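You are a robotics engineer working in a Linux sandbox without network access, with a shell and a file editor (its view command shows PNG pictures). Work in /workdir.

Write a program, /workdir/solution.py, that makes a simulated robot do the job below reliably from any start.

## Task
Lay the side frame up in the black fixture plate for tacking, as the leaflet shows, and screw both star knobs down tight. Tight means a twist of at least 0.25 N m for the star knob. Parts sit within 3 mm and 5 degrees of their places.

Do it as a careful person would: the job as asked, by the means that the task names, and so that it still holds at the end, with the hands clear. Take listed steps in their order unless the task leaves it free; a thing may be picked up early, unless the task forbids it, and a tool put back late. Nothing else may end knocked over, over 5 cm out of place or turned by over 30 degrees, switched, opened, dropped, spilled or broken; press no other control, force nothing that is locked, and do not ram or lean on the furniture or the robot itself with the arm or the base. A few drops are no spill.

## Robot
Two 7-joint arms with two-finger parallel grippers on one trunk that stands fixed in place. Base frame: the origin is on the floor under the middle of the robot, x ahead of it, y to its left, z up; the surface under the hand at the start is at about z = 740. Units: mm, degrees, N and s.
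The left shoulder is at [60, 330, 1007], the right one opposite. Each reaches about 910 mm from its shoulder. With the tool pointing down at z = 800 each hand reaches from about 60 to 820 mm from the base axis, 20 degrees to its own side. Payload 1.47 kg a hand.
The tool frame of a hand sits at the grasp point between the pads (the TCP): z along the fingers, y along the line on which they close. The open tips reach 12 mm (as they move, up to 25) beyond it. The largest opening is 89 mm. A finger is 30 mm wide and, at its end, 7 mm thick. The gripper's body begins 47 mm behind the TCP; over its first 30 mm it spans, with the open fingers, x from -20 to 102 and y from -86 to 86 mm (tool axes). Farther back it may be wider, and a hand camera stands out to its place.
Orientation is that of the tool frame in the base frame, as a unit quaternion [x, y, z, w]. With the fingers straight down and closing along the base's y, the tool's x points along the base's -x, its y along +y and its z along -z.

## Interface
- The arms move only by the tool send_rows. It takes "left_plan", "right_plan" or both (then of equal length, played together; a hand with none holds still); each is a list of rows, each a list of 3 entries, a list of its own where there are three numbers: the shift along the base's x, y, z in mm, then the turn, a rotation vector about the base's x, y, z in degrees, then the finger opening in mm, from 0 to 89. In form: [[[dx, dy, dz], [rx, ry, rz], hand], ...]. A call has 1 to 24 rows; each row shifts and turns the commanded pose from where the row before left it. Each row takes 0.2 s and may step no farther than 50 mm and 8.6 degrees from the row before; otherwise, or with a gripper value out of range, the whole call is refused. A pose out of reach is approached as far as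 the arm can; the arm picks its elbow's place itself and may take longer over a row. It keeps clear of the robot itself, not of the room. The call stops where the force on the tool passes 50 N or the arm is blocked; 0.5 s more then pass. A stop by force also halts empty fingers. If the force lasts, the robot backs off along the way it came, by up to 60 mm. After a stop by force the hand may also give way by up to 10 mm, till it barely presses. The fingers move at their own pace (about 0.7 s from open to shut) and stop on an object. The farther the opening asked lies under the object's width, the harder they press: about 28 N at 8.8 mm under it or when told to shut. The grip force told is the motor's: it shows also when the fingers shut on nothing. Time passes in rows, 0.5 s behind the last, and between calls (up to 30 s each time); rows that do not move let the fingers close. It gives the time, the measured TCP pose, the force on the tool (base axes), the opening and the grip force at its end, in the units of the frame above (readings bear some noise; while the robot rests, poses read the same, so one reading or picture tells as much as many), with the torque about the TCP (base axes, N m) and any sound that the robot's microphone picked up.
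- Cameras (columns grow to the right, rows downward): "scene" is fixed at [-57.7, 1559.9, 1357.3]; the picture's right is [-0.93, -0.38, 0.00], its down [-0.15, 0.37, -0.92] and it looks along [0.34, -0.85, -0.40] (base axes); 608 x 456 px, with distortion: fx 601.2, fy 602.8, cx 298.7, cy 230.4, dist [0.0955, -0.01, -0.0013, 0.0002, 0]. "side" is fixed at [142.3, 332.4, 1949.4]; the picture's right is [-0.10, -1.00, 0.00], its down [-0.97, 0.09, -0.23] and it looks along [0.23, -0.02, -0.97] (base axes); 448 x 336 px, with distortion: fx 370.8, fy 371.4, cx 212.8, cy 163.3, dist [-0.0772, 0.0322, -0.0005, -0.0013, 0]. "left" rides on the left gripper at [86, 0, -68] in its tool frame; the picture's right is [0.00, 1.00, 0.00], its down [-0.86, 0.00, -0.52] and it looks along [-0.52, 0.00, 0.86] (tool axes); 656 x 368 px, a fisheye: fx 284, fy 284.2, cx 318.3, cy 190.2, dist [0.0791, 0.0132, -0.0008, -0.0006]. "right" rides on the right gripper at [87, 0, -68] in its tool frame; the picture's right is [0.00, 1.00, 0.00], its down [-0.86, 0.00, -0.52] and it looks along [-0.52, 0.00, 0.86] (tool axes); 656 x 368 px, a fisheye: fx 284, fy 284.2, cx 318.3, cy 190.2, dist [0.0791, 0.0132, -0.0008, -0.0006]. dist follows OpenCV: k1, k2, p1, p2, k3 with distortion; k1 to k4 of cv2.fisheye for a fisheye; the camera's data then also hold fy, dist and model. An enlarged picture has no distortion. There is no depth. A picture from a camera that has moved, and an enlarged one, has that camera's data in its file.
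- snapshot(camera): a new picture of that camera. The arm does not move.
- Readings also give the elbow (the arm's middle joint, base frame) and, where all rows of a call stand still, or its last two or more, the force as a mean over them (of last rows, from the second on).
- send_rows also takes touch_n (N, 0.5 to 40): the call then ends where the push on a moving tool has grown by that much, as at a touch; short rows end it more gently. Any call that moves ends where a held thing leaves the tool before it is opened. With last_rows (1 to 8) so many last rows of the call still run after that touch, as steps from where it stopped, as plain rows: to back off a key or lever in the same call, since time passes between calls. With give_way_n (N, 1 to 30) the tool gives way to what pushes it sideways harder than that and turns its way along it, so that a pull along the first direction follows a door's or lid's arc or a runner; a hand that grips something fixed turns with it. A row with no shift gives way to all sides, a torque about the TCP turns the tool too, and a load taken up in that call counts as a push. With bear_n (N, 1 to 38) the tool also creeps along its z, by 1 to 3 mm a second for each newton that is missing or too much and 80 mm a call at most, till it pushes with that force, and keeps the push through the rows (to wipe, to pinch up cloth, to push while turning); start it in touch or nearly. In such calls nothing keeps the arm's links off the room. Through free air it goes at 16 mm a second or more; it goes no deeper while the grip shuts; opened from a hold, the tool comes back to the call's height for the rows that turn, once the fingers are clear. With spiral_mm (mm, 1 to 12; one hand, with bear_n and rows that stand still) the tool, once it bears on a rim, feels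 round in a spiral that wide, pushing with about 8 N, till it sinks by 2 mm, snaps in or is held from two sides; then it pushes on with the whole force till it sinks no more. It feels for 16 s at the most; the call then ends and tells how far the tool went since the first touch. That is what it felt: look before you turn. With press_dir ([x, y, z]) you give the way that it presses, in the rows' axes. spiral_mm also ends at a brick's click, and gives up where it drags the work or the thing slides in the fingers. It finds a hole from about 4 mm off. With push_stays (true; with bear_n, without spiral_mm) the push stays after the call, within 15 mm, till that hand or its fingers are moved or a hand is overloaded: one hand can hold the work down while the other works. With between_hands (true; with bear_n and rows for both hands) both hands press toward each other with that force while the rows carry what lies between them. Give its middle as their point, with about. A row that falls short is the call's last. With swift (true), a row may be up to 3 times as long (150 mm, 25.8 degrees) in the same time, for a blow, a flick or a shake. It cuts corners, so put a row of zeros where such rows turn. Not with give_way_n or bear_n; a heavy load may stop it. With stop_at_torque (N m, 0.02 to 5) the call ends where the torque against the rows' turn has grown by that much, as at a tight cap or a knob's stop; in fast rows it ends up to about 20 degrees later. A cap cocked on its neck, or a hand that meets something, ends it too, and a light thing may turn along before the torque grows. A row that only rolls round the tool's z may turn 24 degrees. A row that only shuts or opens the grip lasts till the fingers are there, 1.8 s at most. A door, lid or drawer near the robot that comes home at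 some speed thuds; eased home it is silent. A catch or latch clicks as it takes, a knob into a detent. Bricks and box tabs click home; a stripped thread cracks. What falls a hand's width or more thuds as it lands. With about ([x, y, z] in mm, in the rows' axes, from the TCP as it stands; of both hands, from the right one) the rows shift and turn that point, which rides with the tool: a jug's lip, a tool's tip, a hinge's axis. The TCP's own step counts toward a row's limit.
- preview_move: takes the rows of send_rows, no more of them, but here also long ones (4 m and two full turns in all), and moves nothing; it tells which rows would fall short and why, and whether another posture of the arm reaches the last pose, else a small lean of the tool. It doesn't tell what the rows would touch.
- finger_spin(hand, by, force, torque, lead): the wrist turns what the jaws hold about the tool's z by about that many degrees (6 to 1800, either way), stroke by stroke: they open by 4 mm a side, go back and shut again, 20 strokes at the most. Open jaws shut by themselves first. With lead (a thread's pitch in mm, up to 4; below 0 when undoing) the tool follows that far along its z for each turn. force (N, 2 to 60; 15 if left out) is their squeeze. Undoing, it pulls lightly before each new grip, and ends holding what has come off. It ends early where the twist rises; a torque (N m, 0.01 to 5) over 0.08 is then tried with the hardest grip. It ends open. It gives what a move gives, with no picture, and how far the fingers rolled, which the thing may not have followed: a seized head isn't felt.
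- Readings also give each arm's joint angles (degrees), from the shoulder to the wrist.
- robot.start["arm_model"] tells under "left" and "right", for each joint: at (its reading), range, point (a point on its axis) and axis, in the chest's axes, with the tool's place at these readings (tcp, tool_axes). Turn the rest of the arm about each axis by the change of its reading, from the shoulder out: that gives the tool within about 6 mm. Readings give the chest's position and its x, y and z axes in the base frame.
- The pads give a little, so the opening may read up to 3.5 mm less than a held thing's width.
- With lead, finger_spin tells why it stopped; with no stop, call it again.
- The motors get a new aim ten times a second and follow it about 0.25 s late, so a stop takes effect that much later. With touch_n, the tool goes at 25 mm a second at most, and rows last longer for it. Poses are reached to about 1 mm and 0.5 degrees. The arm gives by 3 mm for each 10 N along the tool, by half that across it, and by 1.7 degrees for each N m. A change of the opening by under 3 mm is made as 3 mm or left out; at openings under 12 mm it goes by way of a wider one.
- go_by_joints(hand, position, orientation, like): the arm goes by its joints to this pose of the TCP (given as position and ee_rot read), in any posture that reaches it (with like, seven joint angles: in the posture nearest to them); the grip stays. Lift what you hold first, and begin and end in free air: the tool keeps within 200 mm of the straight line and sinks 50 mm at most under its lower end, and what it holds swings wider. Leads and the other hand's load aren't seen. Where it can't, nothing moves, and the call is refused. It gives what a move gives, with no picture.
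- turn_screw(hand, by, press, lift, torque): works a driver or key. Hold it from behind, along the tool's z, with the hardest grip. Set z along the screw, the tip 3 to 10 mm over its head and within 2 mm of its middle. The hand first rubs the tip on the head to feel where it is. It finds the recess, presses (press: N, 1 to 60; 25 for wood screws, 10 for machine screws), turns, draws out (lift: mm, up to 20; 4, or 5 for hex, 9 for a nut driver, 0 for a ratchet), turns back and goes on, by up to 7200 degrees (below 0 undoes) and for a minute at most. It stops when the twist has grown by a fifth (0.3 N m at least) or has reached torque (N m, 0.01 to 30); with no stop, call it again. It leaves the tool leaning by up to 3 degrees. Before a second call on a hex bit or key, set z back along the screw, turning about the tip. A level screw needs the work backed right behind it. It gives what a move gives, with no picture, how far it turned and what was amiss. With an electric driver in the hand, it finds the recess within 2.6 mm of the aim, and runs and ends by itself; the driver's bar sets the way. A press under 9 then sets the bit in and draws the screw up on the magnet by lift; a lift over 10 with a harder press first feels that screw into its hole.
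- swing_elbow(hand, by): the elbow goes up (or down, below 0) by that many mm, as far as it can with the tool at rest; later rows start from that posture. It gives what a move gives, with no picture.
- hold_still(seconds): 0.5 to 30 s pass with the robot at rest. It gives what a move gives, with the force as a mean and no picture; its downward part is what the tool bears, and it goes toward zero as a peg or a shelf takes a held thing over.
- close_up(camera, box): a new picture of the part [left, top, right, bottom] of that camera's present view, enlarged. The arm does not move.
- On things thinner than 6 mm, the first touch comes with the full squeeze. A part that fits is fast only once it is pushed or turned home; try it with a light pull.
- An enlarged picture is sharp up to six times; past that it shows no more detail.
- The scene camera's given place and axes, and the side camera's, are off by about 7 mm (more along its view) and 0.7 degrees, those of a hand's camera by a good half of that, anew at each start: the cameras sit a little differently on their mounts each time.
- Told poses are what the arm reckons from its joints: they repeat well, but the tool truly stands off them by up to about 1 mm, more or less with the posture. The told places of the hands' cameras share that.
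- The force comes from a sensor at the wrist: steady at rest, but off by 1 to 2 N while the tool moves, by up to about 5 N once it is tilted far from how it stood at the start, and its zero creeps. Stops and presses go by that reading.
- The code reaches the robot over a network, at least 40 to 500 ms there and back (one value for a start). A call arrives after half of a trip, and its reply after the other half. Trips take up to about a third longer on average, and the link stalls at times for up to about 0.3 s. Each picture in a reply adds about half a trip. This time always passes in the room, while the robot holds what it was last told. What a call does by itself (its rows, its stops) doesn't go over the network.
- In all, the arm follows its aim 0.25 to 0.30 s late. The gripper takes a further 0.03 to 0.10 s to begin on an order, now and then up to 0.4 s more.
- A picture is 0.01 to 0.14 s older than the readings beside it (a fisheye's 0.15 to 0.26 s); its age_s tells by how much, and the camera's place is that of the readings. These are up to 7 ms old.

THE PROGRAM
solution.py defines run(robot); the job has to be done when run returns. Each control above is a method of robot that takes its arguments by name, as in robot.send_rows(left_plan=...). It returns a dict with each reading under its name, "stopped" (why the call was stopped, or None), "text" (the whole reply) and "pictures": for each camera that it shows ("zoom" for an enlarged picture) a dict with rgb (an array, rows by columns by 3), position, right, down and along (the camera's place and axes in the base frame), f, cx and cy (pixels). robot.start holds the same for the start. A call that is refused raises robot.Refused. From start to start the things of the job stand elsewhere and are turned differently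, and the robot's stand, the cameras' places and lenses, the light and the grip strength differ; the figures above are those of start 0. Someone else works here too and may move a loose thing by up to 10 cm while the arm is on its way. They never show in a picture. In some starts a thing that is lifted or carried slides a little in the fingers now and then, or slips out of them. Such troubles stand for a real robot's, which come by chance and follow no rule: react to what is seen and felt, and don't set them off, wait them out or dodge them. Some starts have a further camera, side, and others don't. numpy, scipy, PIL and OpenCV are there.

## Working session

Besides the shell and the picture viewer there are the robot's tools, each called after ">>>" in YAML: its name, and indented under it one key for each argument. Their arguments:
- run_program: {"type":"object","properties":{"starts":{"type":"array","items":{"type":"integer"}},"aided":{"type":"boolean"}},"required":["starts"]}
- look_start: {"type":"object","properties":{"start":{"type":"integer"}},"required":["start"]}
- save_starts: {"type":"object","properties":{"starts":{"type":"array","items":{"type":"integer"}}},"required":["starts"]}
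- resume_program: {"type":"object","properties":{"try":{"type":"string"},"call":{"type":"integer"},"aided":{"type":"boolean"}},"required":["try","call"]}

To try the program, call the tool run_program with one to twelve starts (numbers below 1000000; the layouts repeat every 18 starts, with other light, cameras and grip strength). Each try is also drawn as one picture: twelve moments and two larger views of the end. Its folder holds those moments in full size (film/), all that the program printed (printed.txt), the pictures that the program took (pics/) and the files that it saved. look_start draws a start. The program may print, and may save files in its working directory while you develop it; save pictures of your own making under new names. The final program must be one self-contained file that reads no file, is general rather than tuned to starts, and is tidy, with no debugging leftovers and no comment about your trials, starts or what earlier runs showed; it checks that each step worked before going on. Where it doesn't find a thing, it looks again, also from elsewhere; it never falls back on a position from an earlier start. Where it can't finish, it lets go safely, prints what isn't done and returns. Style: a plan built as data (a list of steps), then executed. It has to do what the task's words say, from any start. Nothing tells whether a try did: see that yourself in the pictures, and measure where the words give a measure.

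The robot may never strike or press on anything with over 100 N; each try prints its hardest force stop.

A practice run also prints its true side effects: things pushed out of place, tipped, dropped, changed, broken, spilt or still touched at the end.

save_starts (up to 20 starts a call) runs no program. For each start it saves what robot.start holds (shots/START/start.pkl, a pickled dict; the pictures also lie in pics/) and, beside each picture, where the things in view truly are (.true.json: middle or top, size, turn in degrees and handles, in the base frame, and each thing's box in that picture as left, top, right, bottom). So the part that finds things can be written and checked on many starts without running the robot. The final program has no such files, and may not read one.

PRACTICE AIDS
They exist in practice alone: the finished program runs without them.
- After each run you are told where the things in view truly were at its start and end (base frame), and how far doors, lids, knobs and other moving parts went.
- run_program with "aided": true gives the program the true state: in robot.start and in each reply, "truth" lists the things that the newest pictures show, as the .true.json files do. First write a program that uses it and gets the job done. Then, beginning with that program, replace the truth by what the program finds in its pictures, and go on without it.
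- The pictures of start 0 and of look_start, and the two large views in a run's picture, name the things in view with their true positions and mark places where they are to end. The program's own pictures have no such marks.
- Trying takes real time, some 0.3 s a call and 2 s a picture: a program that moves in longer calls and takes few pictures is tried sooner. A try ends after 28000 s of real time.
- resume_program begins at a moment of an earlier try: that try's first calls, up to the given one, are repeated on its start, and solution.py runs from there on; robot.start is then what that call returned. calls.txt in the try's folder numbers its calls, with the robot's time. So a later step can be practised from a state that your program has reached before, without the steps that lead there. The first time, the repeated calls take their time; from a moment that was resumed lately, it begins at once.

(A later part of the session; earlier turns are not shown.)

```bash
cd /workdir && cat src/a_geom.py src/b_parts.py src/h_plan.py
```

```text
"""Lays the side frame up in the fixture plate and screws both star knobs down.

The hand cameras are calibrated on the plate and survey the bench. Then the steps
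of PLAN are carried out: each part is looked at closely, gripped, felt home and
checked by eye, and each knob is turned till its twist reads tight. A part that
cannot be taken to its place directly is first set down elsewhere; one that has
been moved or has fallen is searched for. Units: mm, degrees, N.
"""
from contextlib import suppress
from dataclasses import dataclass, replace
from functools import cached_property, lru_cache
from itertools import islice, product, takewhile

import cv2
import numpy as np
from scipy import ndimage
from scipy.optimize import least_squares
from scipy.spatial import ConvexHull
from scipy.spatial.transform import Rotation

BENCH = 740.0
THREAD_PITCH = 1.5
TIGHT = 0.38  # N m; the task asks for 0.25


class Trouble(Exception):
    """A step did not work; it may be tried again."""


class Lost(Trouble):
    """A part is not where it was thought to be, but probably near that pose."""

    def __init__(self, message, where):
        super().__init__(message)
        self.where = where[:3, 3]


# ---------------------------------------------------------------- geometry

def frame(x=0.0, y=0.0, z=0.0, yaw=0.0, pitch=0.0, roll=0.0):
    """A 4 x 4 pose: turned about x, then y, then z, then shifted."""
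    pose = np.eye(4)
    if yaw or pitch or roll:
        pose[:3, :3] = Rotation.from_euler("ZYX", [yaw, pitch, roll], degrees=True).as_matrix()
    pose[:3, 3] = x, y, z
    return pose


def nudge(six):
    """The pose given by a shift and a rotation vector, or a pose for each of many."""
    pose = np.tile(np.eye(4), (*six.shape[:-1], 1, 1))
    pose[..., :3, :3] = Rotation.from_rotvec(six[..., 3:], degrees=True).as_matrix()
    pose[..., :3, 3] = six[..., :3]
    return pose


def unit(vectors):
    return vectors / np.maximum(np.linalg.norm(vectors, axis=-1, keepdims=True), 1e-9)


def turn_of(matrix):
    return Rotation.from_matrix(matrix[:3, :3]).as_rotvec(degrees=True)


def apply(pose, points):
    return np.asarray(points, float) @ pose[:3, :3].T + pose[:3, 3]


def apply_each(poses, points):
    return points @ np.swapaxes(poses[:, :3, :3], 1, 2) + poses[:, None, :3, 3]


def raised(pose, height):
    return frame(z=height) @ pose


def between(start, goal, share):
    step = inverse(start) @ goal
    return start @ nudge(share * np.r_[step[:3, 3], turn_of(step)])


def heading(pose):
    """The turn about the vertical, read from the pose's y axis."""
    return np.degrees(np.arctan2(-pose[0, 1], pose[1, 1]))


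def lean(pose):
    """The angle between the pose's z axis and the vertical, up or down."""
    return np.degrees(np.arccos(min(1.0, abs(pose[2, 2]))))


def wrap(angle, period=360.0):
    return (angle + period / 2) % period - period / 2


def apart(a, b):
    """The level distance between two poses."""
    return np.linalg.norm(a[:2, 3] - b[:2, 3])


def within(outline, point):
    """How far the point lies inside the outline."""
    return cv2.pointPolygonTest(outline.astype(np.float32), (float(point[0]), float(point[1])), True)


def distance(a, b):
    """How far two poses differ, with a degree counted as two millimetres."""
    return np.linalg.norm(np.r_[a[:3, 3] - b[:3, 3], 2 * turn_of(inverse(a) @ b)])


inverse = np.linalg.inv
UP = np.array([0, 0, 1.0])
DOWN = frame(pitch=180)


def pointing_down(x, y, z, yaw, tilt=0.0):
    """A tool pose; a positive tilt lifts the camera and turns its view downward."""
    return frame(x, y, z, yaw) @ DOWN @ frame(pitch=tilt)


# ---------------------------------------------------------------- parts

def oblong(length, width, x=0.0, y=0.0):
    return np.array([[-1, -1], [1, -1], [1, 1], [-1, 1]]) * [length / 2, width / 2] + [x, y]


def disc(radius, x=0.0, y=0.0, count=24):
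    """A polygon whose sides touch the circle."""
    angle = np.arange(count) * 2 * np.pi / count
    return radius / np.cos(np.pi / count) * np.c_[np.cos(angle), np.sin(angle)] + [x, y]


def prism(outline, bottom, top):
    return np.array([[x, y, z] for z in (bottom, top) for x, y in outline])


def drum(radius, bottom, top, x=0.0, y=0.0):
    return prism(disc(0.985 * radius, x, y, 12), bottom, top)


def square_tube(length):
    """A 40 mm tube along x, with rounded corners."""
    section = np.array([[20, 17.6], [17.6, 20]])
    section = np.vstack([section @ frame(yaw=yaw)[:2, :2].T for yaw in range(0, 360, 90)])
    return apply(frame(z=20, pitch=90), prism(section, -length / 2, length / 2))


def edge(a, b, front, back, spacing):
    """Points from a to b, each with its stretch of the edge and two directions.

    A point shows where the camera lies towards just one of these directions.
    """
    count = int(np.clip(np.linalg.norm(b - a) / spacing, 1, 24))
    return [[a + (b - a) * (k + 0.5) / count, (b - a) / count, front, back] for k in range(count)]


def rim(outline, z, side=0, pose=np.eye(4)):
    """The edges of a level outline.

    They show from above (side 0), or only where the wall under them faces the
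    camera (1) or is turned away from it (-1).
    """
    corners, rows = np.c_[outline, np.full(len(outline), z)], []
    for a, b in zip(corners, np.roll(corners, -1, axis=0)):
        rows += edge(a, b, side * np.cross(b - a, UP) if side else UP, np.zeros(3), 3)
    return moved(pose, np.array(rows))


def contours(solid):
    """The edges of a prism; they show where they are a part of its silhouette."""
    low, high = np.split(solid, 2)
    axis, rows = unit(high[0] - low[0]), []
    walls = unit(np.cross(np.roll(low, -1, axis=0) - low, axis))
    for k, wall in enumerate(walls):
        rows += edge(low[k - 1], low[k], walls[k - 1], -axis, 7) + edge(high[k - 1], high[k], walls[k - 1], axis, 7)
        rows += edge(low[k], high[k], walls[k - 1], wall, 7)
    return np.array(rows)


def moved(pose, edges):
    edges = edges @ pose[:3, :3].T
    edges[:, 0] += pose[:3, 3]
    return edges


def in_sight(edges, eyes):
    """Which of the edges show from this eye, or from each of several."""
    front, back = (eyes @ edges[:, k].T > np.sum(edges[:, k] * edges[:, 0], axis=1) for k in (2, 3))
    return front ^ back


@dataclass(eq=False)
class Shape:
    """How a thing looks and what room it takes; its origin lies on what it stands on."""
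    name: str
    colour: str
    level: float             # height of the faces that show this colour from above
    faces: list              # their outlines; one that lies inside another is a hole
    edges: list
    solids: list
    period: float = 180.0    # the turn after which it looks the same; 0 if it is round
    rolls: tuple = (0,)      # the same for turns about its x axis
    tints: tuple = ()        # the colours of the solids, where these are other ones

    def __post_init__(self):
        self.edges = np.vstack(self.edges)
        self.ends = self.edges[abs(unit(self.edges[:, 1])[:, 0]) < 0.5] if self.period == 180 else self.edges
        parts = [self.edges] + [contours(solid) for solid in self.solids]
        self.lines = np.vstack(parts)
        self.owners = np.repeat(np.arange(len(parts)) - 1, [len(part) for part in parts])
        self.points = self.lines[self.owners >= 0, 0]
        self.corners = np.vstack(self.solids)
        self.middle = (self.corners.min(axis=0) + self.corners.max(axis=0)) / 2
        self.radius = np.linalg.norm(self.corners[:, :2], axis=1).max()
        self.tints = self.tints or (self.colour,) * len(self.solids)
        self.walls = [np.unique(ConvexHull(solid).equations.round(4), axis=0) for solid in self.solids]

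    def drawing(self, eyes):
        """The edges and the silhouette as seen from the eyes: for each line its eye, its number and its ray."""
        eye, number = np.nonzero(in_sight(self.lines, eyes))
        points, owners = self.lines[number, 0], self.owners[number]
        rays, outer = unit(eyes[eye] - points), np.full(len(eye), True)
        for solid, walls in enumerate(self.walls):
            others = outer & (owners >= 0) & (owners != solid)
            slopes = rays[others] @ walls[:, :3].T + 1e-9
            reach = -(points[others] @ walls[:, :3].T + walls[:, 3]) / slopes
            entry, leaving = np.where(slopes < 0, reach, -np.inf), np.where(slopes > 0, reach, np.inf)
            outer[others] = entry.max(axis=1) > leaving.min(axis=1)
        return eye[outer], number[outer], rays[outer]


@dataclass(eq=False)
class Thing:
    shape: Shape
    pose: np.ndarray
    tipped: bool = False     # it does not stand flat on the bench or the plate
    set_aside: bool = False

    @property
    def solids(self):
        return [apply(self.pose, solid) for solid in self.shape.solids]


SEATS = (140, 0, -140)
STUDS = (62, -62)
CORNERS = ((1, 1), (1, -1), (-1, 1), (-1, -1))
PLATE = Shape(
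    "fixture plate", "yellow", 33, [oblong(80, 44, 0, y) for y in SEATS],
    [rim(oblong(230, 380), 25, -1)] + [rim(oblong(80, 41, 0, y), 33) for y in SEATS]
    + [rim(disc(6.25, x, y, 12), 25) for x in (80, -80) for y in range(-140, 141, 70)],
    [prism(oblong(230, 380), 0, 25)] + [prism(oblong(80, 41, 0, y), 25, 33) for y in SEATS]
    + [prism(oblong(36, 54, 0, y), 25, 45) for y in SEATS]
    + [drum(7, 25, 32, 102 * x, 177 * y) for x, y in CORNERS]
    + [drum(radius, 25, top, 0, y) for y in STUDS for radius, top in ((10, 34), (5, 109))],
    tints=("dark",) + ("yellow",) * 6 + ("metal",) * 8)
RACK = Shape("pin rack", "blue", 20, [oblong(190, 30)], [rim(oblong(190, 30), 20)],
             [prism(oblong(190, 30), 0, 23)])
SHEET = frame(pitch=-61)
LEAFLET = Shape("leaflet", "metal", 8, [oblong(10, 420, 5)], [rim(oblong(297, 420, 148.5), 0, pose=SHEET)],
                [prism(oblong(214 - z / 2.1, 430, 108 + z / 4.2), 0, z + 10) for z in range(0, 270, 10)],
                tints=("any",) * 27)
COLUMN = Shape("arm's column", "metal", 0, [], [rim(disc(52), 0)], [drum(52, 0, 360)])

PIN = Shape("pin", "metal", 26, [disc(11)], [rim(disc(10.75), 25), rim(disc(2.05, count=12), 84)],
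            [drum(6, 0, 18), drum(11, 18, 26), drum(5, 26, 84)], 0)
RAIL = Shape("rail", "metal", 40, [oblong(318, 36)],
             [rim(oblong(317.6, 36.4), 40), rim(disc(5.1, 140), 40), rim(disc(5.1, -140), 40)],
             [square_tube(320)], rolls=(0, 180))
TUBE = Shape("cross tube", "metal", 40, [oblong(117, 36)], [rim(oblong(116.5, 36.4), 40)],
             [square_tube(119)], rolls=(0, 90, 180, 270))
BLANK = np.array([[-28.6, 0], [28.3, -57], [34, -51.3], [34, 51.3], [28.3, 57]])
GUSSET = Shape("gusset", "metal", 3, [BLANK, disc(5.4)],
               [rim(BLANK, 3.8), rim(disc(5.15), 3.8), rim(oblong(3.3, 69.5, 31.85), 22.9)],
               [prism(BLANK, 0, 3), prism(oblong(4, 70, 31.9), 0, 22)], 360)
BAR = Shape("clamp bar", "red", 14, [oblong(190, 22), disc(5.5)],
            [rim(oblong(190, 22), 14), rim(disc(5.5), 14)], [prism(oblong(190, 22), 0, 14)], rolls=(0, 180))
COLLAR = Shape("collar", "yellow", 12, [disc(12.2)],
               [rim(disc(12.1), 12), rim(disc(5.9), 12)], [drum(12.5, 0, 12)], 0, (0, 180))
STAR = disc(1, count=48) * (18.75 + 2.1 * np.cos(np.arange(48) * np.pi / 4))[:, None]
KNOB = Shape("star knob", "yellow", 24, [disc(5)], [rim(disc(5.1), 25), rim(STAR, 23.4, -1), rim(STAR, 13.2, 1)],
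             [drum(11, 0, 11), prism(STAR[::2], 11, 23.5), drum(6, 23.5, 24)], 60, tints=("dark", "dark", "yellow"))


# ---------------------------------------------------------------- the plan

@dataclass(eq=False)
class Part:
    """How a kind of part is taken where it stands flat."""
    shape: Shape
    width: float           # between the pads
    spots: list            # (cost, x, y, height of the fingertips, yaw of the tool) in its own frame
    tilts: tuple
    entry: float = 0.0     # how far above its place it first meets the pin, stud or hole
    gives: tuple = ()      # (cost, yaw, roll): turns that the shutting fingers may give it
    slack: float = 0.0     # how much farther than other parts it can slide down between the pads

    @cached_property
    def grips(self):
        """(cost, the tool's pose in the part's frame, the part's pose when it is set down); the first is wanted."""
        grips, back = [], frame(z=15 - fingertip(self.width))
        for (cost, x, y, low, yaw), tilt in product(self.spots, self.tilts):
            z = low + 15 * (np.cos(np.radians(tilt)) + abs(np.sin(np.radians(tilt))))
            grips.append((cost + abs(tilt) / 3 + 3 * (tilt < 0), pointing_down(x, y, z, yaw, tilt) @ back, np.eye(4)))
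        return grips

    def reaches(self, grip):
        """The poses from which the shutting fingers bring the part into this grip, each with a cost."""
        tip = frame(*apply(grip, [0, 0, fingertip(self.width)]), heading(grip))
        for cost, yaw, roll in ((0, 0, 0), *self.gives):
            lift = (self.width / 2 + 10) * abs(np.sin(np.radians(roll)))
            yield cost, frame(z=lift, yaw=yaw) @ tip @ frame(roll=roll) @ inverse(tip) @ grip


@dataclass(eq=False)
class Pinch(Part):
    """How a part is taken where it lies tipped; a spot is (cost, x, y, z, yaw, roll) between the pads."""
    tilts: tuple = tuple(range(-170, 180, 10))
    leans: tuple = (0, 20, 40)     # how far from upright it may be set down
    depths: tuple = (12, 7, 3)     # how far the fingertips reach beyond the spot
    sides: tuple = (0, 10, -10)    # how far the pads' middle lies beside it

    @cached_property
    def grips(self):
        grips, tip, hand = [], fingertip(self.width), hand_cloud(self.width, self.width + 6)
        for (cost, *spot, yaw, roll), tilt, depth, side in product(self.spots, self.tilts, self.depths, self.sides):
            grip = frame(*spot, yaw, roll=roll) @ DOWN @ frame(pitch=tilt) @ frame(side, 0, depth - tip)
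            x, y, z = apply(inverse(grip), self.shape.points).T
            cost += max(self.depths) - depth + abs(side) / 2
            if np.any((abs(x) < 17) & (z < tip + 1) & (abs(y) > self.width / 2 + 2.5) | (abs(x) < 115) & (z < -42)):
                continue
            slant = np.degrees(np.arccos(np.clip(-grip[2, 2], -1, 1)))
            for left in self.leans:
                rest = nudge(np.r_[0, 0, 0, left * unit(np.cross(UP, grip[:3, 2]))])
                rest = raised(rest, -apply(rest, self.shape.corners)[:, 2].min())
                if abs(slant - left) < 52 and apply(rest @ grip, hand)[:, 2].min() > 1.5:
                    grips.append((cost + abs(slant - left) / 8 + left / 2, grip, rest))
                    break
        return grips


def along(low, *offsets):
    """Spots along a part's x axis; a positive offset leaves its middle on the camera's side."""
    return [(cost, offset, 0, low, 0) for cost, offset in ((0, 0), *offsets)]


def across(z, reach=0, rolls=(0,), yaws=(0,)):
    """Pinches across a part's x axis, up to reach from its middle."""
    return [(abs(x) / 3, x, 0, z, yaw, roll) for x, yaw, roll in product(range(-reach, reach + 1, 20), yaws, rolls)]


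ROLLS = ((14, 0, 10), (14, 0, -10))
PINS = Part(PIN, 10, [(0, 0, 0, 38, 0), (3, 0, 0, 47, 0)], (0, 15, -15, 27, -27, 38), 18, slack=18)
RAILS = Part(RAIL, 40, along(18, (8, 15), (8, -15)), (0, 12, -12, 24), 58, ROLLS)
TUBES = Part(TUBE, 40, along(20, (5, -22), (6, 22), (16, -36)) + [(1, 0, 0, 24, 0)], (0, 12, -12, 24, -24), 40, ROLLS)
GUSSETS = Part(GUSSET, 4, [(abs(y) / 5, 31.9, y, 5.5, yaw) for y in (0, 15, -15) for yaw in (90, -90)],
               (0, 10, -10, 20, -20), 18)
BARS = Part(BAR, 22, along(2.5, (8, 18), (10, -18), (18, 35), (35, 55)), (0, 10, -10, 20, -20, 30, 40), 36, ROLLS)
COLLARS = Part(COLLAR, 25, along(2.5, (4, 7), (4, -7), (12, 10), (12, -10)), (0, 10, -10, 19, -19, -27), 22)
KNOBS = Part(KNOB, 38.3, along(4, (4, 6), (4, -6)), (0, 10, -10, 20, -20, -28), 0,
             ((4, 12, 0), (4, -12, 0), (7, 22, 0), (7, -22, 0)))
HANDLING = {part.shape: part for part in (PINS, RAILS, TUBES, GUSSETS, BARS, COLLARS, KNOBS)}

SIDEWAYS = (90, -90)
PINCHES = [Pinch(PIN, 22, across(22), leans=(0, 97)),
           Pinch(PIN, 10, [(z / 8, 0, 0, z, 0, 0) for z in (35, 45, 55, 70)], leans=(0, 97)),
           Pinch(PIN, 12, [(10, 0, 0, 8, 0, 0)], leans=(97,)),
           Pinch(RAIL, 40, across(20, 40), depths=(4, -2, -8), sides=(0,)),
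           Pinch(RAIL, 40, across(20, 20, SIDEWAYS), (0,), leans=(39,), depths=(4, -2, -8), sides=(0,)),
           Pinch(RAIL, 40, across(20, 40, SIDEWAYS), leans=(90,), depths=(4, -2), sides=(0,)),
           Pinch(TUBE, 40, across(20, 40, (0, 90)), depths=(4, -2, -8), sides=(0,)),
           Pinch(GUSSET, 4, [(abs(y) / 5, 31.9, y, 18, yaw, 0) for y in (0, 20, -20) for yaw in SIDEWAYS]),
           Pinch(BAR, 22, across(7, 60), depths=(8, 4, 1), sides=(0,)),
           Pinch(BAR, 14, across(7, 20, SIDEWAYS), (0,), leans=(45,), depths=(0, -4), sides=(0,)),
           Pinch(BAR, 14, across(7, 40, SIDEWAYS), leans=(90,), depths=(4, -4), sides=(0,)),
           Pinch(COLLAR, 25, across(6)),
           Pinch(COLLAR, 12, across(6, rolls=SIDEWAYS), (0,), leans=(50,), depths=(0, -5), sides=(0,)),
           Pinch(KNOB, 40, across(17, yaws=(0, 30)), leans=(0, 15, 48, 90))]


@dataclass(eq=False)
class Step:
    """A part goes to its place in the plate's frame; a knob is then screwed down by travel."""
    part: Part
    place: np.ndarray
    travel: float = 0.0

    def __str__(self):
        return f"{self.part.shape.name} ({self.place[0, 3]:.0f}, {self.place[1, 3]:.0f})"


PLAN = ([Step(PINS, frame(80 * x, 140 * y, 7)) for x, y in CORNERS]
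        + [Step(RAILS, frame(x, 0, 33, 90)) for x in (80, -80)]
        + [Step(TUBES, frame(0, y, 33)) for y in SEATS]
        + [Step(GUSSETS, frame(80 * x, 140 * y, 73, np.degrees(np.arctan2(-y, -x)))) for x, y in CORNERS]
        + [Step(BARS, frame(0, y, 73)) for y in STUDS]
        + [Step(COLLARS, frame(0, y, 87)) for y in STUDS]
        + [Step(KNOBS, frame(0, y, 109), travel=10) for y in STUDS])
# The gussets can still swing on their pins, so they are looked over once more at the end.
LOOK_OVER = [step for step in PLAN if step.part is GUSSETS]
# Large parts are looked for first, so that their ends and corners are not taken for small ones.
STOCK = {part: sum(step.part is part for step in PLAN) for part in (RAILS, TUBES, GUSSETS, BARS, COLLARS, KNOBS, PINS)}


# ---------------------------------------------------------------- ways to take and lay a part

CROWDING = {-1: np.inf, 0: 40, 1.5: 14, 3: 5, 6: 1.5, 9: 0, 21: 0}  # the cost of a margin round the fingers
AWKWARD = 22  # the cost from which a detour may pay
DETOUR = 14
DRAG = 120


@dataclass
class Move:
    """One way to take a thing and bring it to a seat."""
    cost: float
    hand: Hand
    thing: Thing
    part: Part                # None if the thing is not gripped, but dragged
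    reach: np.ndarray         # the tool's pose in the thing's frame, as it lies
    grip: np.ndarray          # the same, once it is held
    opening: float
    seat: np.ndarray          # the thing's pose when it is let go; for a mere pick, relative to what it stands on
    release: float = 0.0
    step: Step = None         # the step that it completes, unless it only sets the thing aside


def cheapest(moves):
    return min(filter(None, moves), key=lambda move: move.cost, default=None)


def cost_of(move):
    return move.cost if move else np.inf


def finger_room(part, tool, relief):
    """The cost of opening and shutting the fingers at this pose, and the opening to use."""
    return min((extra + CROWDING[relief.room(apply(tool, hand_cloud(part.width, part.width + play)))],
                part.width + play) for extra, play in ((0, 11), (4, 6)))


def alike(shape, pose):
    """All the poses in which the thing would look the same."""
    return [pose @ frame(yaw=yaw) for yaw in np.arange(0, 360, shape.period or 15)]


def backed_off(tool):
    """The pose just above the tool's from which it can come down without moving across the pads."""
    way = UP - tool[2, 1] * tool[:3, 1]
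    return frame(*25 * way / way[2]) @ tool


def can_work_at(hand, tool, relief):
    """Whether the hand reaches this pose, and can open wide above it."""
    lift = relief.lift(apply(tool, hand_cloud(Hand.WIDE)))
    return lift < 130 < hand.chain.headroom(tool) and hand.chain.solve(tool) is not None


def picks(hand, thing, relief, centred=False):
    """The ways for this hand to take the thing, the cheapest first."""
    shape, moves = thing.shape, []
    parts = [part for part in PINCHES if part.shape is shape] if thing.tipped else [HANDLING[shape]]
    grips = [(part, cost + extra, reach, grip, rest) for part in parts for cost, grip, rest in part.grips
             for extra, reach in part.reaches(grip)
             if not (centred and lean(grip) + apart(grip, np.eye(4)) > 1)]
    for (part, cost, reach, grip, rest), turn in product(grips, alike(shape, np.eye(4))):
        tool = thing.pose @ turn @ reach
        if tool[2, 2] < -0.52 and abs(tool[2, 1]) < 0.45 and hand.chain.headroom(tool) > 130:
            crowding, opening = finger_room(part, tool, relief)
            cost += crowding + abs(hand.chain.roll_for(tool)) / 100
            cost += thing.tipped * (lean(tool) / 8 + 30 * abs(tool[2, 1]))
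            cost += DETOUR * sum(distance(tool, snag) < 35 for snag in hand.snags)
            moves.append(Move(cost, hand, thing, part, turn @ reach, grip, opening, rest))
    return (move for move in sorted(moves, key=cost_of)
            if move.cost < np.inf and can_work_at(hand, thing.pose @ move.reach, relief))


def best_move(hand, thing, places, relief, step=None):
    """The cheapest way for this hand to bring the thing to one of the places, or None."""
    to_screw, chain, best = bool(step and step.travel), hand.chain, None
    for pick in islice(picks(hand, thing, relief, to_screw), 400):
        if pick.cost >= cost_of(best):
            break
        roll = 130 * chain.sense if to_screw else chain.roll_for(thing.pose @ pick.reach)
        for place in places:
            seat = place @ pick.seat
            tool = seat @ pick.grip
            cost = pick.cost + abs(chain.roll_for(tool) - roll) / (10 if to_screw else 150)
            if not step:  # a part that stays tipped is best taken up again if it points across the arm
                cost += apart(seat, thing.pose) / 100 + 30 * abs(seat[:2, 2] @ unit(seat[:2, 3] - chain.shoulder[:2]))
            if cost < cost_of(best) and chain.headroom(tool) > 130:
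                crowding, release = finger_room(pick.part, tool, relief)
                if cost + crowding < cost_of(best) and can_work_at(hand, tool, relief):
                    best = replace(pick, cost=cost + crowding, seat=seat, release=release, step=step)
    return best


def drags(hand, thing, relief, opening=6):
    """Ways to slide the thing off with the fingertips on top of it, the shortest first."""
    body, (x, y, _) = apply(thing.pose, thing.shape.points), apply(thing.pose, thing.shape.middle)
    z = body[np.argsort(np.linalg.norm(body[:, :2] - [x, y], axis=1))[:16], 2].max()

    def is_free(tool):
        return relief.room(apply(tool, hand_cloud(opening))) >= 0

    tools = [pointing_down(x, y, z, yaw, tilt) @ frame(15 * np.sign(tilt), 0, -fingertip(opening))
             for tilt, yaw in product((0, 15, -15, 30, -30), range(0, 360, 15))]
    tools = [tool for tool in tools if is_free(tool) and can_work_at(hand, tool, relief)]
    for length, way in product((30, 55, 90, 140), range(0, 360, 15)):
        shifts = [frame(*far * frame(yaw=way)[:2, 0]) for far in range(5, length + 1, 5)]
        seat = shifts[-1] @ thing.pose
        if within(relief.outline, seat[:3, 3]) > 50 and all(
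                np.all(relief.height(apply(shift, body)) < body[:, 2] + 3) for shift in shifts):
            for tool in sorted(tools, key=lambda tool: abs(wrap(heading(tool) - way, 180)) + lean(tool)):
                if all(is_free(shift @ tool) for shift in shifts) and can_work_at(hand, shifts[-1] @ tool, relief):
                    reach = inverse(thing.pose) @ tool
                    yield Move(DRAG + length / 10, hand, thing, None, reach, reach, opening, seat)
                    break
```

```bash
cd /workdir && cat src/c_view.py src/d_kin.py
```

```text
# ---------------------------------------------------------------- pictures

EYE = frame(86, 0, -68)
GREEN = np.float32([80, 125, 100])


def fingertip(opening):
    """How far the tips reach beyond the TCP."""
    return np.interp(opening, [0, 20, 40, 60, 75, 89], [24.5, 25.2, 24, 21, 17, 12])


def gripper(opening):
    """The hand as boxes in the tool frame: fingers, links and body, then four that its camera cannot see."""
    tip, half = fingertip(opening), opening / 2
    steps = [(30, 7, 0, 9), (30, 13, 9, 40), (30, 18, 40, 48)]
    steps += [(30 if k < 2 else 16, 18 + (34 - opening / 9) * (k + 1) / 4, 48 + (4 + opening / 21) * k, 90)
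              for k in range(4)]
    boxes = [prism(oblong(wide, thick, 0, side * (half + thick / 2)), tip - back, tip - front)
             for side in (1, -1) for wide, thick, front, back in steps]
    return boxes + [prism(oblong(60, 104, 5), -120, -47),
                    prism(oblong(30, 50, 83), -100, -64), prism(oblong(76, 50, 73), -110, -76),
                    prism(oblong(30, 70, -42), -120, -80), prism(oblong(100, 100), -290, -120)]


def ramp(value, low, high):
    return np.clip((value - low) / (high - low), 0, 1)


def chroma(rgb):
    """The green channel, between the logarithms of red and of blue over it."""
    r, g, b = np.moveaxis(rgb, 2, 0)
    return np.log(r / g), g, np.log(b / g)


def sample(image, pixels):
    pixels = pixels.astype(np.float32)
    return cv2.remap(image, pixels[..., 0], pixels[..., 1], cv2.INTER_LINEAR)


class View:
    """An enlarged picture of a hand camera, with the place that it was taken from."""

    def __init__(self, picture, tool, opening, mount):
        self.rgb = picture["rgb"]
        self.focal, self.centre = picture["f"], np.array([picture["cx"], picture["cy"]])
        self.told = frame(*picture["position"])
        axes = np.transpose([picture["right"], picture["down"], picture["along"]])
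        self.told[:3, :3] = Rotation.from_matrix(axes).as_matrix()
        self.tool, self.opening = tool, opening
        self.tone = cv2.GaussianBlur(16 * np.sqrt(np.float32(self.rgb) + 4), (0, 0), 0.8)
        self.remount(mount)

    def remount(self, mount):
        """Applies the error of the camera's seat on the hand, and masks the hand out."""
        self.pose = self.mounted(mount)
        clear = np.pad(np.ones(np.subtract(self.rgb.shape[:2], 8), np.float32), 4)
        for box in gripper(self.opening)[:-4]:
            self.paint(clear, apply(self.tool, np.c_[box[:, :2], np.maximum(box[:, 2], -70)]), 0)
        self.clear = clear

    def mounted(self, mount):
        eye = self.tool @ EYE
        return eye @ nudge(mount) @ inverse(eye) @ self.told

    def project(self, points, pose=None):
        pose = self.pose if pose is None else pose
        local = (points - pose[:3, 3]) @ pose[:3, :3]
        return local[..., :2] / np.maximum(local[..., 2:], 5) * self.focal + self.centre

    def paint(self, image, points, value):
        cv2.fillConvexPoly(image, cv2.convexHull(self.project(points).astype(np.int32)), value)

    def scale(self, pose):
        """Pixels to the millimetre at this pose."""
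        return self.focal / np.linalg.norm(pose[:3, 3] - self.pose[:3, 3])

    def trace(self, edges):
        """The edges' pixels, their normals in the picture, and which of them are in sight."""
        pixels = self.project(edges[:, 0])
        tangents = unit(self.project(edges[:, 0] + 0.1 * edges[:, 1]) - pixels)
        shown = in_sight(edges, self.pose[:3, 3]) & (sample(self.clear, pixels[None])[0] > 0.9)
        return pixels, tangents[:, ::-1] * [1, -1], shown

    def match(self, edges, reach):
        """The pixels to which the edges snap within reach, their normals, and which were found."""
        pixels, normals, shown = self.trace(edges)
        steps = np.arange(-reach - 1, reach + 1.1, 0.5)
        lines = pixels[:, None] + steps[:, None] * normals[:, None]
        profile = sum(sample(self.tone, lines + k * normals[:, None, ::-1] * [1, -1]) for k in (-1.5, 0, 1.5))
        slope, steps = np.linalg.norm(profile[:, 2:] - profile[:, :-2], axis=2) / 3, steps[1:-1]
        best = np.argmax((slope * np.exp(-0.5 * (steps / reach) ** 2))[:, 1:-1], axis=1) + 1
        before, peak, after = (slope[np.arange(len(best)), best + k] for k in (-1, 0, 1))
        found = shown & (peak >= before) & (peak >= after) & (peak > 5)
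        offset = steps[best] + 0.25 * found * (before - after) / np.minimum(before - 2 * peak + after, -1e-6)
        return pixels + offset[:, None] * normals, normals, found

    def contrast(self, edges, poses):
        """How well the edges lie on the picture's own, for each of many poses."""
        pixels = self.project(apply_each(poses, edges[:, 0]))
        _, normals, shown = self.trace(moved(poses[len(poses) // 2], edges))
        slope = np.linalg.norm(sample(self.tone, pixels + 1.5 * normals)
                               - sample(self.tone, pixels - 1.5 * normals), axis=2)
        return np.sum(slope / (slope + 30) * (sample(self.clear, pixels) > 0.9) * shown, axis=1)

    @cached_property
    def masks(self):
        """Soft masks of the colours, after balancing the picture on the green bench."""
        rgb = cv2.GaussianBlur(np.float32(self.rgb), (0, 0), 0.8) + 6
        glare = ramp(rgb[..., :2].min(axis=2), 235, 255)
        r, g, b = chroma(rgb)
        bench = (r + b < -0.33) & (r < -0.08) & (b < -0.02) & (b > -0.45) & (g > 45)
        if bench.mean() > 0.02:
            tint = GREEN / np.median(rgb[bench], axis=0)
            r, g, b = chroma(rgb * (tint + (tint[1] - tint) * ramp(rgb.min(axis=2, keepdims=True), 215, 250)))
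        grey = ramp(r, -0.30, -0.18) * ramp(r, 0.28, 0.18) * ramp(b, -0.40, -0.28) * ramp(b, 0.32, 0.2)
        masks = {"metal": grey * ramp(g, 85, 125),
                 "red": ramp(r, 0.2, 0.36) * ramp(g * np.exp(r), 40, 60) * ramp(b, -0.5, -0.3),
                 "yellow": ramp(b - 0.3 * glare, -0.35, -0.6) * ramp(r, -0.3, -0.15) * ramp(g, 50, 80),
                 "dark": ramp(g, 85, 60) * ramp(r, -0.28, -0.16) * ramp(r, 0.3, 0.2),
                 "blue": ramp(b, 0.25, 0.45),
                 "green": ramp(r, -0.22, -0.32) * ramp(b, 0.1, -0.02),
                 "lit": ramp(g, 45, 75),
                 "glare": glare}
        return {colour: np.uint8(255 * mask) for colour, mask in masks.items()}

    def mask(self, colour):
        return self.masks[colour] / np.float32(255)


def fit(views, edges, pose, spread):
    """Moves a pose till its edges lie on the pictures' edges; spread tells how far it may shift and turn."""
    spread, free = np.array(spread, float), np.flatnonzero(spread)
    arm = np.linalg.norm(edges[:, 0], axis=1).mean()
    counts = np.minimum(spread * np.repeat([1, np.radians(arm)], 3) * views[0].scale(pose) // 2.5, 9).astype(int)
    grid = np.array(list(product(*(np.arange(-n, n + 1) * s / max(n, 1) for n, s in zip(counts, spread)))))
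    score = sum(view.contrast(edges, pose @ nudge(grid)) for view in views)
    six = grid[np.argmax(score * (1 - 0.03 * np.sum((grid[:, free] / spread[free]) ** 2, axis=1)))]

    def posed(values):
        six[free] = values
        return pose @ nudge(six)

    def misses(values, matches):
        points = apply(posed(values), edges[:, 0])
        return np.concatenate([values / spread[free]] + [
            np.sum((view.project(points) - pixels) * normals, axis=1)[found]
            for view, (pixels, normals, found) in zip(views, matches)])

    values = six[free]
    for reach in (4, 2.5, 2):
        matches = [view.match(moved(posed(values), edges), reach) for view in views]
        values = least_squares(misses, values, args=(matches,), loss="cauchy", f_scale=reach / 4, max_nfev=12).x
    return posed(values)


def support(views, edges, pose):
    """The share of the edges in sight that the pictures bear out, and the share that is in sight."""
    edges = moved(pose, edges)
    shown = np.array([view.trace(edges)[2] for view in views])
    borne = []
    for view in views:
        pixels, _, found = view.match(edges, 3)
        misses = np.linalg.norm(pixels - view.project(edges[:, 0]), axis=1)
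        borne.append(found & (misses < max(1.2, 0.65 * view.scale(pose))))
    return np.sum(borne) / max(shown.sum(), 1), shown.any(axis=0).mean()


def confirm(view, thing, shift):
    """The thing's pose, if the view shows it within shift of where it should be, ends and all; else None."""
    shape = thing.shape
    pose = fit([view], shape.edges, thing.pose, leeway(shape, shift))
    borne, shown = support([view], shape.ends, pose)
    return pose if support([view], shape.edges, pose)[0] > 0.4 and (borne > 0.3 or shown < 0.2) else None


class Chart:
    """A level grid over a part of the bench; rows run along x, columns along y."""

    def __init__(self, low, high, step=1.5):
        self.low, self.step = np.array(low, float), step
        self.size = tuple(np.ceil((high - self.low) / step).astype(int))

    def cells(self, points):
        return (np.asarray(points)[..., :2] - self.low) / self.step

    def paint(self, image, points, value):
        outline = cv2.convexHull(np.round(16 * self.cells(points)[:, ::-1]).astype(np.int32))
        return cv2.fillConvexPoly(image, outline, float(value), cv2.LINE_8, 4)

    def picture(self, views, colour, z):
        """The colour's mask as all views together show it at this height."""
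        points = np.dstack([*(np.indices(self.size) * self.step + self.low[:, None, None]), np.full(self.size, z)])
        total, weight = np.zeros((2, *self.size), np.float32)
        for view in views:
            pixels, eye = view.project(points), view.pose[:3, 3]
            steep = (eye[2] - z) / np.linalg.norm(points - eye, axis=2)
            share = sample(view.clear, pixels) * steep ** 8
            if colour != "metal":
                share *= 1 - 0.95 * sample(view.mask("glare"), pixels)
            total += share * sample(view.mask(colour), pixels)
            weight += share
        return total / np.maximum(weight, 1e-6)


def stencil(shape, yaw, step):
    """Weights that give the mean over the shape's faces less the mean over a band round them."""
    half = np.ceil((np.linalg.norm(np.vstack(shape.faces), axis=1).max() + 8) / step) * step
    chart = Chart([-half] * 2, np.full(2, half + step / 2), step / 3)
    inside = np.zeros(np.add(chart.size, 1), np.float32)
    for face in shape.faces:
        outline = face @ frame(yaw=yaw)[:2, :2].T + step / 3
        inside = np.abs(inside - chart.paint(np.zeros_like(inside), outline, 1))
    outside = cv2.distanceTransform((inside == 0).astype(np.uint8), cv2.DIST_L2, 3) * step / 3
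    band = ((outside > 1) & (outside < 6)).astype(np.float32)
    count = int(round(2 * half / step)) + 1
    weights = cv2.resize(inside / inside.sum() - band / band.sum(), (count, count), interpolation=cv2.INTER_AREA)
    return 2 * weights / np.abs(weights).sum()


def candidates(views, shape, chart, taken=()):
    """Poses on the bench at which the views show the shape's colour in its outline, best first."""
    mask = chart.picture(views, shape.colour, BENCH + shape.level)
    for outline in taken:
        chart.paint(mask, outline, 0)
    turns = wrap(np.arange(0, shape.period, np.degrees(7 / shape.radius)), shape.period) if shape.period > 60 else [0]
    best, best_turn = np.full((2, *chart.size), -1, np.float32)
    for turn in turns:
        score = cv2.filter2D(mask, -1, stencil(shape, turn, chart.step), borderType=cv2.BORDER_CONSTANT)
        best_turn[score > best] = turn
        best = np.maximum(best, score)
    peaks = np.argwhere((best == ndimage.maximum_filter(best, 13)) & (best > 0.3))
    return sorted(((float(best[i, j]), frame(*(chart.low + chart.step * np.array([i, j])), BENCH, best_turn[i, j]))
                   for i, j in peaks), key=lambda peak: -peak[0])


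def calibrate(views, plate):
    """The plate's pose, and the error of the camera's seat that makes all views of it agree."""
    def posed(values):
        return plate @ frame(values[0], values[1], 0, values[2])

    def misses(values, matches):
        points = apply(posed(values), PLATE.edges[:, 0])
        return np.concatenate([values[3:] / [6, 6, 6, 0.6, 0.6, 0.6]] + [
            np.sum((view.project(points, view.mounted(values[3:])) - pixels) * normals, axis=1)[found]
            for view, (pixels, normals, found) in zip(views, matches)])

    values = np.zeros(9)
    for spread, reach in ((16, 8), (12, 6), (6, 4), (3, 3), (1, 2)):
        poses = [fit([view], PLATE.edges, posed(values), [spread, spread, 0, 0, 0, spread / 8]) for view in views]
        poses = [fit([view], PLATE.edges, pose, [2, 2, spread, 0, 0, 0]) for view, pose in zip(views, poses)]
        matches = [view.match(moved(pose, PLATE.edges), reach) for view, pose in zip(views, poses)]
        values = least_squares(misses, values, args=(matches,), loss="cauchy", f_scale=reach / 2.5).x
        for view in views:
            view.remount(values[3:])
    return posed(values), values[3:]


def likeness(view, shape, pose):
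    """How much one view shows of the shape's colour inside its outline and not round it."""
    weights = stencil(shape, heading(pose), 1.5)
    half = 0.75 * (len(weights) - 1)
    chart = Chart(pose[:2, 3] - half, pose[:2, 3] + half + 0.75)
    return np.sum(weights * chart.picture([view], shape.colour, pose[2, 3] + shape.level))


def leeway(shape, shift):
    """The spread for a fit of a thing that lies flat and is known to within shift."""
    turn = 0 if not shape.period else 30 if shape.period == 60 else np.degrees(1.3 * shift / shape.radius)
    return [shift, shift, 0, 0, 0, turn]


def examine(views, shape, pose):
    """The pose as the best of the nearest views shows it, and how sure that is (0 to 1)."""
    def worth(view):
        ray = view.pose[:3, 3] - pose[:3, 3]
        return view.trace(moved(pose, shape.edges))[2].mean() * ray[2] / np.linalg.norm(ray)

    results = []
    for view in sorted(views, key=worth)[-3:]:
        fitted = fit([view], shape.edges, pose, leeway(shape, 5))
        borne, shown = support([view], shape.edges, fitted)
        results.append((borne * min(1, shown / 0.55) * min(1, likeness(view, shape, fitted) / 0.7), fitted))
    return max(results, key=lambda result: result[0])


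# ---------------------------------------------------------------- arms

class Chain:
    """An arm's kinematics, solved with the elbow straight up."""
    WRIST = np.array([0, 0, -247.0])
    NEAREST, FARTHEST = 212.0, 722.0

    def __init__(self, start, side):
        model = start["arm_model"][side]
        chest = frame(*start["chest position"])
        self.at = np.array(model["at"])
        self.points = apply(chest, model["point"])
        self.axes = np.array(model["axis"]) / np.linalg.norm(model["axis"], axis=1)[:, None]
        self.limits = np.array(model["range"]) + [[10, -10], [5, -5], [10, -10], [33, -9],
                                                  [60, -60], [105, -50], [17, -17]]
        self.tool = frame(*apply(chest, model["tcp"]))
        self.tool[:3, :3] = Rotation.from_matrix(np.transpose(model["tool_axes"])).as_matrix()
        self.shoulder = self.points[0]
        self.sense = 1 if side == "left" else -1

    def forward(self, joints):
        """The tool's pose and the Jacobian (mm and radians)."""
        turns = Rotation.from_rotvec(self.axes * (joints - self.at)[:, None], degrees=True).as_matrix()
        rot, shift, axes, points = np.eye(3), np.zeros(3), [], []
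        for turn, axis, point in zip(turns, self.axes, self.points):
            axes.append(rot @ axis)
            points.append(rot @ point + shift)
            rot = rot @ turn
            shift = points[-1] - rot @ point
        pose = frame(*(rot @ self.tool[:3, 3] + shift))
        pose[:3, :3] = rot @ self.tool[:3, :3]
        return pose, np.c_[np.cross(axes, pose[:3, 3] - points), axes].T

    def polar(self, point):
        """Bearing and level distance from the shoulder."""
        x, y = point[:2] - self.shoulder[:2]
        return np.degrees(np.arctan2(y, x)), np.hypot(x, y)

    def around(self, bearing, radius):
        return self.shoulder[:2] + radius * frame(yaw=bearing)[:2, 0]

    def roll_for(self, pose):
        """About the last joint's angle at this pose."""
        return wrap(self.sense * (heading(pose) - self.polar(apply(pose, self.WRIST))[0]) - 180)

    def headroom(self, pose):
        """How far the tool can rise from this pose; below 0 if the pose is out of reach."""
        wrist = apply(pose, self.WRIST)
        radius = self.polar(wrist)[1]
        if not self.NEAREST <= radius <= self.FARTHEST:
            return -1
        height, span = wrist[2] - self.shoulder[2], np.sqrt(self.FARTHEST ** 2 - radius ** 2)
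        return span - height if height > -span else -1

    def solve(self, pose):
        """Joint angles that reach the pose well within their ranges, or None."""
        if self.headroom(pose) < 0:
            return None
        joints = np.array([-self.sense * self.polar(apply(pose, self.WRIST))[0], 0, 0, 110, 0, 60, self.roll_for(pose)])
        free = [0, 1, 3, 4, 5, 6]
        scale = np.array([1, 1, 1, 300, 300, 300.0])
        for _ in range(25):
            now, jacobian = self.forward(joints)
            error = np.r_[pose[:3, 3] - now[:3, 3], np.radians(turn_of(pose @ inverse(now)))] * scale
            if np.linalg.norm(error) < 0.5:
                allowed = (joints >= self.limits[:, 0]) & (joints <= self.limits[:, 1])
                return joints if allowed.all() else None
            jacobian = jacobian[:, free] * scale[:, None]
            step = np.degrees(np.linalg.solve(jacobian.T @ jacobian + 50 * np.eye(6), jacobian.T @ error))
            joints[free] += step * min(1, 25 / max(np.abs(step).max(), 1e-9))
        return None

    def arc(self, start, goal, roll, pull, step):
        """Poses that take the wrist round the shoulder, turning the way the last joint allows."""
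        ends = np.array([self.polar(apply(pose, self.WRIST)) for pose in (start, goal)])
        swing, stretch = ends[1] - ends[0]
        expected = swing + self.sense * (self.roll_for(goal) - roll)
        yaw = expected + wrap(heading(goal) - heading(start) - expected)
        tip = turn_of(inverse(frame(yaw=yaw) @ start) @ goal)
        length = np.linalg.norm([np.radians(swing) * ends[:, 1].max(), abs(stretch) + np.pi * abs(pull),
                                 goal[2, 3] - start[2, 3], 4 * np.linalg.norm(tip), 5.9 * yaw])
        poses = []
        for t in np.linspace(0, 1, int(length / step) + 2):
            pose = frame(yaw=yaw * t) @ start @ nudge(np.r_[0, 0, 0, tip * t])
            wrist = self.around(*ends[0] + [swing * t, stretch * t - pull * np.sin(np.pi * t)])
            pose[:2, 3] += wrist - apply(pose, self.WRIST)[:2]
            pose[2, 3] = start[2, 3] + (goal[2, 3] - start[2, 3]) * t
            poses.append(pose)
        return poses
```

```bash
cd /workdir && cat src/g_bench.py; sed -n 1,24p src/f_tipped.py; sed -n 56,200p src/f_tipped.py
```

```text
# ---------------------------------------------------------------- the bench

class Bench:
    """What is known to stand where."""

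    def __init__(self, hands):
        self.fixed = [Thing(COLUMN, frame(*hand.chain.shoulder[:2], BENCH)) for hand in hands]
        self.loose = []
        self.leads = []  # points near which a missing part was last known to be
        self.outline = None

    def relief(self, without=(), adding=()):
        return Relief([thing for thing in (*self.fixed, *self.loose, *adding) if thing not in without], self.outline)

    def map_outline(self, views, plate):
        """The bench's top is the green that reaches up to the plate."""
        chart = Chart([100, -800], [1100, 1100], 4)
        green = ndimage.binary_opening(chart.picture(views, "green", BENCH) > 0.6, iterations=3)
        labels, _ = ndimage.label(chart.paint(green.astype(np.uint8), apply(plate, 1.4 * PLATE.corners), 1))
        top = np.argwhere(green & (labels == np.argmax(np.bincount(labels[green]))))
        self.outline = cv2.convexHull((chart.low + chart.step * top).astype(np.float32))[:, 0]

    def forget(self, thing):
        self.fixed, self.loose = ([other for other in things if other is not thing]
                                  for things in (self.fixed, self.loose))

    def lose(self, thing):
        """Forgets a thing, so that it is looked for anew from where it was."""
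        self.forget(thing)
        self.leads.append(apply(thing.pose, thing.shape.middle))

    def strike_off(self, views):
        """Forgets the loose things that ought to be in plain view, but are not there; tells whether it did."""
        count = len(self.loose)
        for thing in self.loose:
            plain = [view for view in views if unit(view.pose[:3, 3] - thing.pose[:3, 3])[2] > 0.8
                     and support([view], thing.shape.edges, thing.pose)[1] > 0.55 and not thing.tipped]
            if plain and all(confirm(view, thing, 5) is None for view in plain):
                self.lose(thing)
        return len(self.loose) < count

    def find(self, views, shape, count):
        """Up to count things of this shape, not yet known, that stand freely on the bench."""
        chart = Chart(self.outline.min(axis=0) - 60, self.outline.max(axis=0) + 60, 2)
        taken = [solid for thing in self.fixed + self.loose for solid in thing.solids]
        peaks = [pose for _, pose in candidates(views, shape, chart, taken) if within(self.outline, pose[:3, 3]) > -15]
        results = [examine(views, shape, pose) for pose in peaks[:count + 6]]
        found = []
        for sureness, pose in sorted(results, key=lambda result: -result[0]):
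            if sureness > 0.55 and len(found) < count:
                if self.relief(adding=found).height(apply(pose, shape.edges[:, 0])).max() < BENCH + 2:
                    found.append(Thing(shape, pose))
        return found

    def masks(self, views, shape):
        return [strangeness(view, self.fixed + self.loose, self.outline, shape.tints[0]) for view in views]

    def strange_spot(self, views, shape, centre, but):
        """Where the views most plainly show something unknown of the shape's colour, or None."""
        points, strange = strange_points(views, self.masks(views, shape), self.relief(), centre, 300)
        strange -= np.linalg.norm(points[:, :2] - centre[:2], axis=1) / 1500
        for spot in but:
            strange[np.linalg.norm(points[:, :2] - spot[:2], axis=1) < 45] = 0
        return points[np.argmax(strange)] if strange.max() > 0.45 else None

    def find_fallen(self, views, shape, spot):
        """The thing of this shape that lies about the spot in any pose, or None."""
        masks, relief = self.masks(views, shape), self.relief()
        results = [fit_any_pose(views, masks, shape, relief, spot) for _ in range(2)]
        pose, sureness = max(results, key=lambda result: result[1])
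        leaflet = Relief([thing for thing in self.fixed if thing.shape is LEAFLET], self.outline)
        is_printed = leaflet.height(apply(pose, shape.middle)) > BENCH
        if sureness < 0.35 or is_printed:
            return None
        flat = frame(*pose[:2, 3], BENCH, heading(pose))
        is_flat = np.linalg.norm(apply(pose, shape.corners) - apply(flat, shape.corners), axis=1).max() < 4
        return Thing(shape, flat) if is_flat else Thing(shape, pose, tipped=True)


# ---------------------------------------------------------------- parts that have fallen

def strangeness(view, things, outline, colour):
    """How much each pixel looks like an unknown thing of this colour; NaN where that cannot be told."""
    unsure, other, bench = range(3)
    expected = np.full(view.clear.shape, unsure, np.uint8)
    view.paint(expected, np.c_[outline, np.full(len(outline), BENCH)], bench)
    solids = [pair for thing in things for pair in zip(thing.solids, thing.shape.tints)]
    for solid, tint in sorted(solids, key=lambda pair: pair[0][:, 2].max()):
        view.paint(expected, solid, unsure)
        if tint not in (colour, "any"):
            view.paint(expected, solid[solid[:, 2] > solid[:, 2].max() - 3], other)
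    expected = cv2.erode(expected, np.ones((7, 7), np.uint8))
    off_green = (1 - view.mask("green")) * (1 if colour == "dark" else 0.7 * view.mask("lit"))
    mask = np.maximum(view.mask(colour), off_green * (expected == bench))
    return np.where((expected != unsure) & (view.clear > 0), mask, np.nan).astype(np.float32)


def blurred(mask, size):
    known = ~np.isnan(mask)
    total, weight = (cv2.GaussianBlur(image, (0, 0), size) for image in (np.nan_to_num(mask), np.float32(known)))
    return np.where(known, total / np.maximum(weight, 0.5), np.nan)
        length += np.bincount(p, weight, len(poses))
    return borne, length


def fit_any_pose(views, masks, shape, relief, centre):
    """The pose in which a thing of this shape best explains the masks, and how sure that is (0 to 1).

    Random poses through the strange points are bred on, with ever smaller changes. A pose
    counts for less if the thing would sag to some side before it met a support.
    """
    random, middle = np.random.default_rng(), frame(*shape.middle)
    body = random.permutation(shape.points)[:150]
    arms = np.linalg.norm(np.cross(np.eye(3)[:, None], body - shape.middle), axis=2).max(axis=1)

    def judged(poses, depth):
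        points = apply_each(poses, body)
        gaps = points[..., 2] - relief.height(points) + 1
        lifts = np.maximum(-gaps.min(axis=1), 0)
        sides = (points - apply_each(poses, shape.middle[None]))[..., :2] @ disc(1, count=8).T > -4
        sag = np.where(sides, gaps[..., None], 100).min(axis=1).max(axis=1) + lifts
        poses[:, 2, 3] += lifts
        borne, length = outline_match(views, masks, shape, poses, depth)
        return borne * (1 - 0.3 * ramp(sag, 2 + depth, 15 + 4 * depth)) - length * 0.3 / max(depth / 2, 1)

    seeds, strange = strange_points(views, masks, relief, centre, arms.max() + 40)
    weights = strange.astype(float) ** 6 + 1e-12
    poses = np.tile(np.eye(4), (20000, 1, 1))
    poses[:, :3, :3] = Rotation.from_quat(random.normal(size=(len(poses), 4))).as_matrix()
    heights = np.ptp(apply_each(poses, shape.corners)[..., 2], axis=1)
    poses = poses[np.argsort(heights - random.exponential(25, len(poses)))[:4000]]
    poses[:, :3, 3] = (random.choice(seeds, len(poses), p=weights / weights.sum())
                       - apply_each(poses, random.choice(body, (len(poses), 1)))[:, 0])
    poses = poses[np.argsort(-judged(poses, 5))[:24]]
    for depth in np.geomspace(6, 0.9, 30):
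        changes = random.normal(size=(len(poses) * 40, 6)) * depth * np.r_[1.5, 1.5, 1.5, np.degrees(2 / arms)]
        changes *= random.random(changes.shape) < 0.5
        changes[::40] = 0
        brood = np.repeat(poses, 40, axis=0) @ middle @ nudge(changes) @ inverse(middle)
        scores = judged(brood, depth).reshape(-1, 40)
        best = np.argsort(-scores.max(axis=1))[:max(6, len(poses) - 1)]
        poses = brood[40 * best + scores.argmax(axis=1)[best]]
    borne, length = outline_match(views, masks, shape, poses[:1], 1.5)
    poses = [poses[0] @ middle @ frame(roll=roll) @ inverse(middle) for roll in shape.rolls]
    return max(poses, key=lambda pose: pose[2, 2]), borne[0] / max(length[0], 1)
```

```bash
cd /workdir && cat t35.py; ls runs | wc -l; ls runs/*/bench.pkl | wc -l; ls runs/*/bench.pkl | head -3
```

```text
# survey regression over recorded views
exec(open('/workdir/dev.py').read())
import resource,re,os
SH={v.name:v for v in list(globals().values()) if isinstance(v,Shape)}
def first(run,n):
    V=[]
    with open(f'runs/{run}/views.pkl','rb') as f:
        while len(V)<n:
            try: V.append(pickle.load(f))
            except EOFError: break
    return V
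class R: pass
for run in sys.argv[1:]:
    t0=time.process_time()
    txt=open(f'runs/{run}/trace.txt').read(); head=txt[:txt.index('FIND')]; n=len(re.findall(r'\] VIEW',head))
    V=first(run,n); nl=n-7
    mounts=[V[nl-1][3],V[n-1][3]]
    vs=[mk(x,mounts[0 if k<nl else 1]) for k,x in enumerate(V)]
    st=pickle.load(open('runs/020_start36/bench.pkl','rb'))['start']
    r=R(); r.start=st; j=Scout(r)
    x,y=500,230
    peaks=candidates(vs[:nl-3],PLATE,Chart([x-300,y-350],[x+300,y+350],3))
    pose=fit(vs[:nl-3],PLATE.edges,peaks[0][1],[6,6,0,0,0,2])
    plate,leaflet=Thing(PLATE,pose),Thing(LEAFLET,frame(170)@pose); j.bench.fixed+=[plate,leaflet]
    j.bench.map_outline(vs,pose); leaflet.pose=j.find_leaflet(vs,leaflet.pose)
    j.bench.fixed+=j.bench.find(vs,RACK,1); j.take_stock(vs)
    o=j.bench.outline
    print(run,n,'plate',xyy(pose)[[0,1,3]],'outline',o.min(0),o.max(0),'leaflet',xyy(leaflet.pose)[[0,1,3]],'rack',sum(t.shape is RACK for t in j.bench.fixed),'missing',{s.name:c for s,c in j.missing().items()},'mem',resource.getrusage(0).ru_maxrss//1024,'t',round(time.process_time()-t0),flush=True)
    if os.path.exists(f'runs/{run}/bench.pkl'):
        b=pickle.load(open(f'runs/{run}/bench.pkl','rb'))
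        for t in j.bench.loose:
            d=min([apart(t.pose,p) for nme,p in b['loose'] if nme==t.shape.name],default=999)
            if d>2: print('   differs',t.shape.name,xyy(t.pose),round(d,1))
112
74
runs/016_start1/bench.pkl
runs/016_start2/bench.pkl
runs/016_start4/bench.pkl
```

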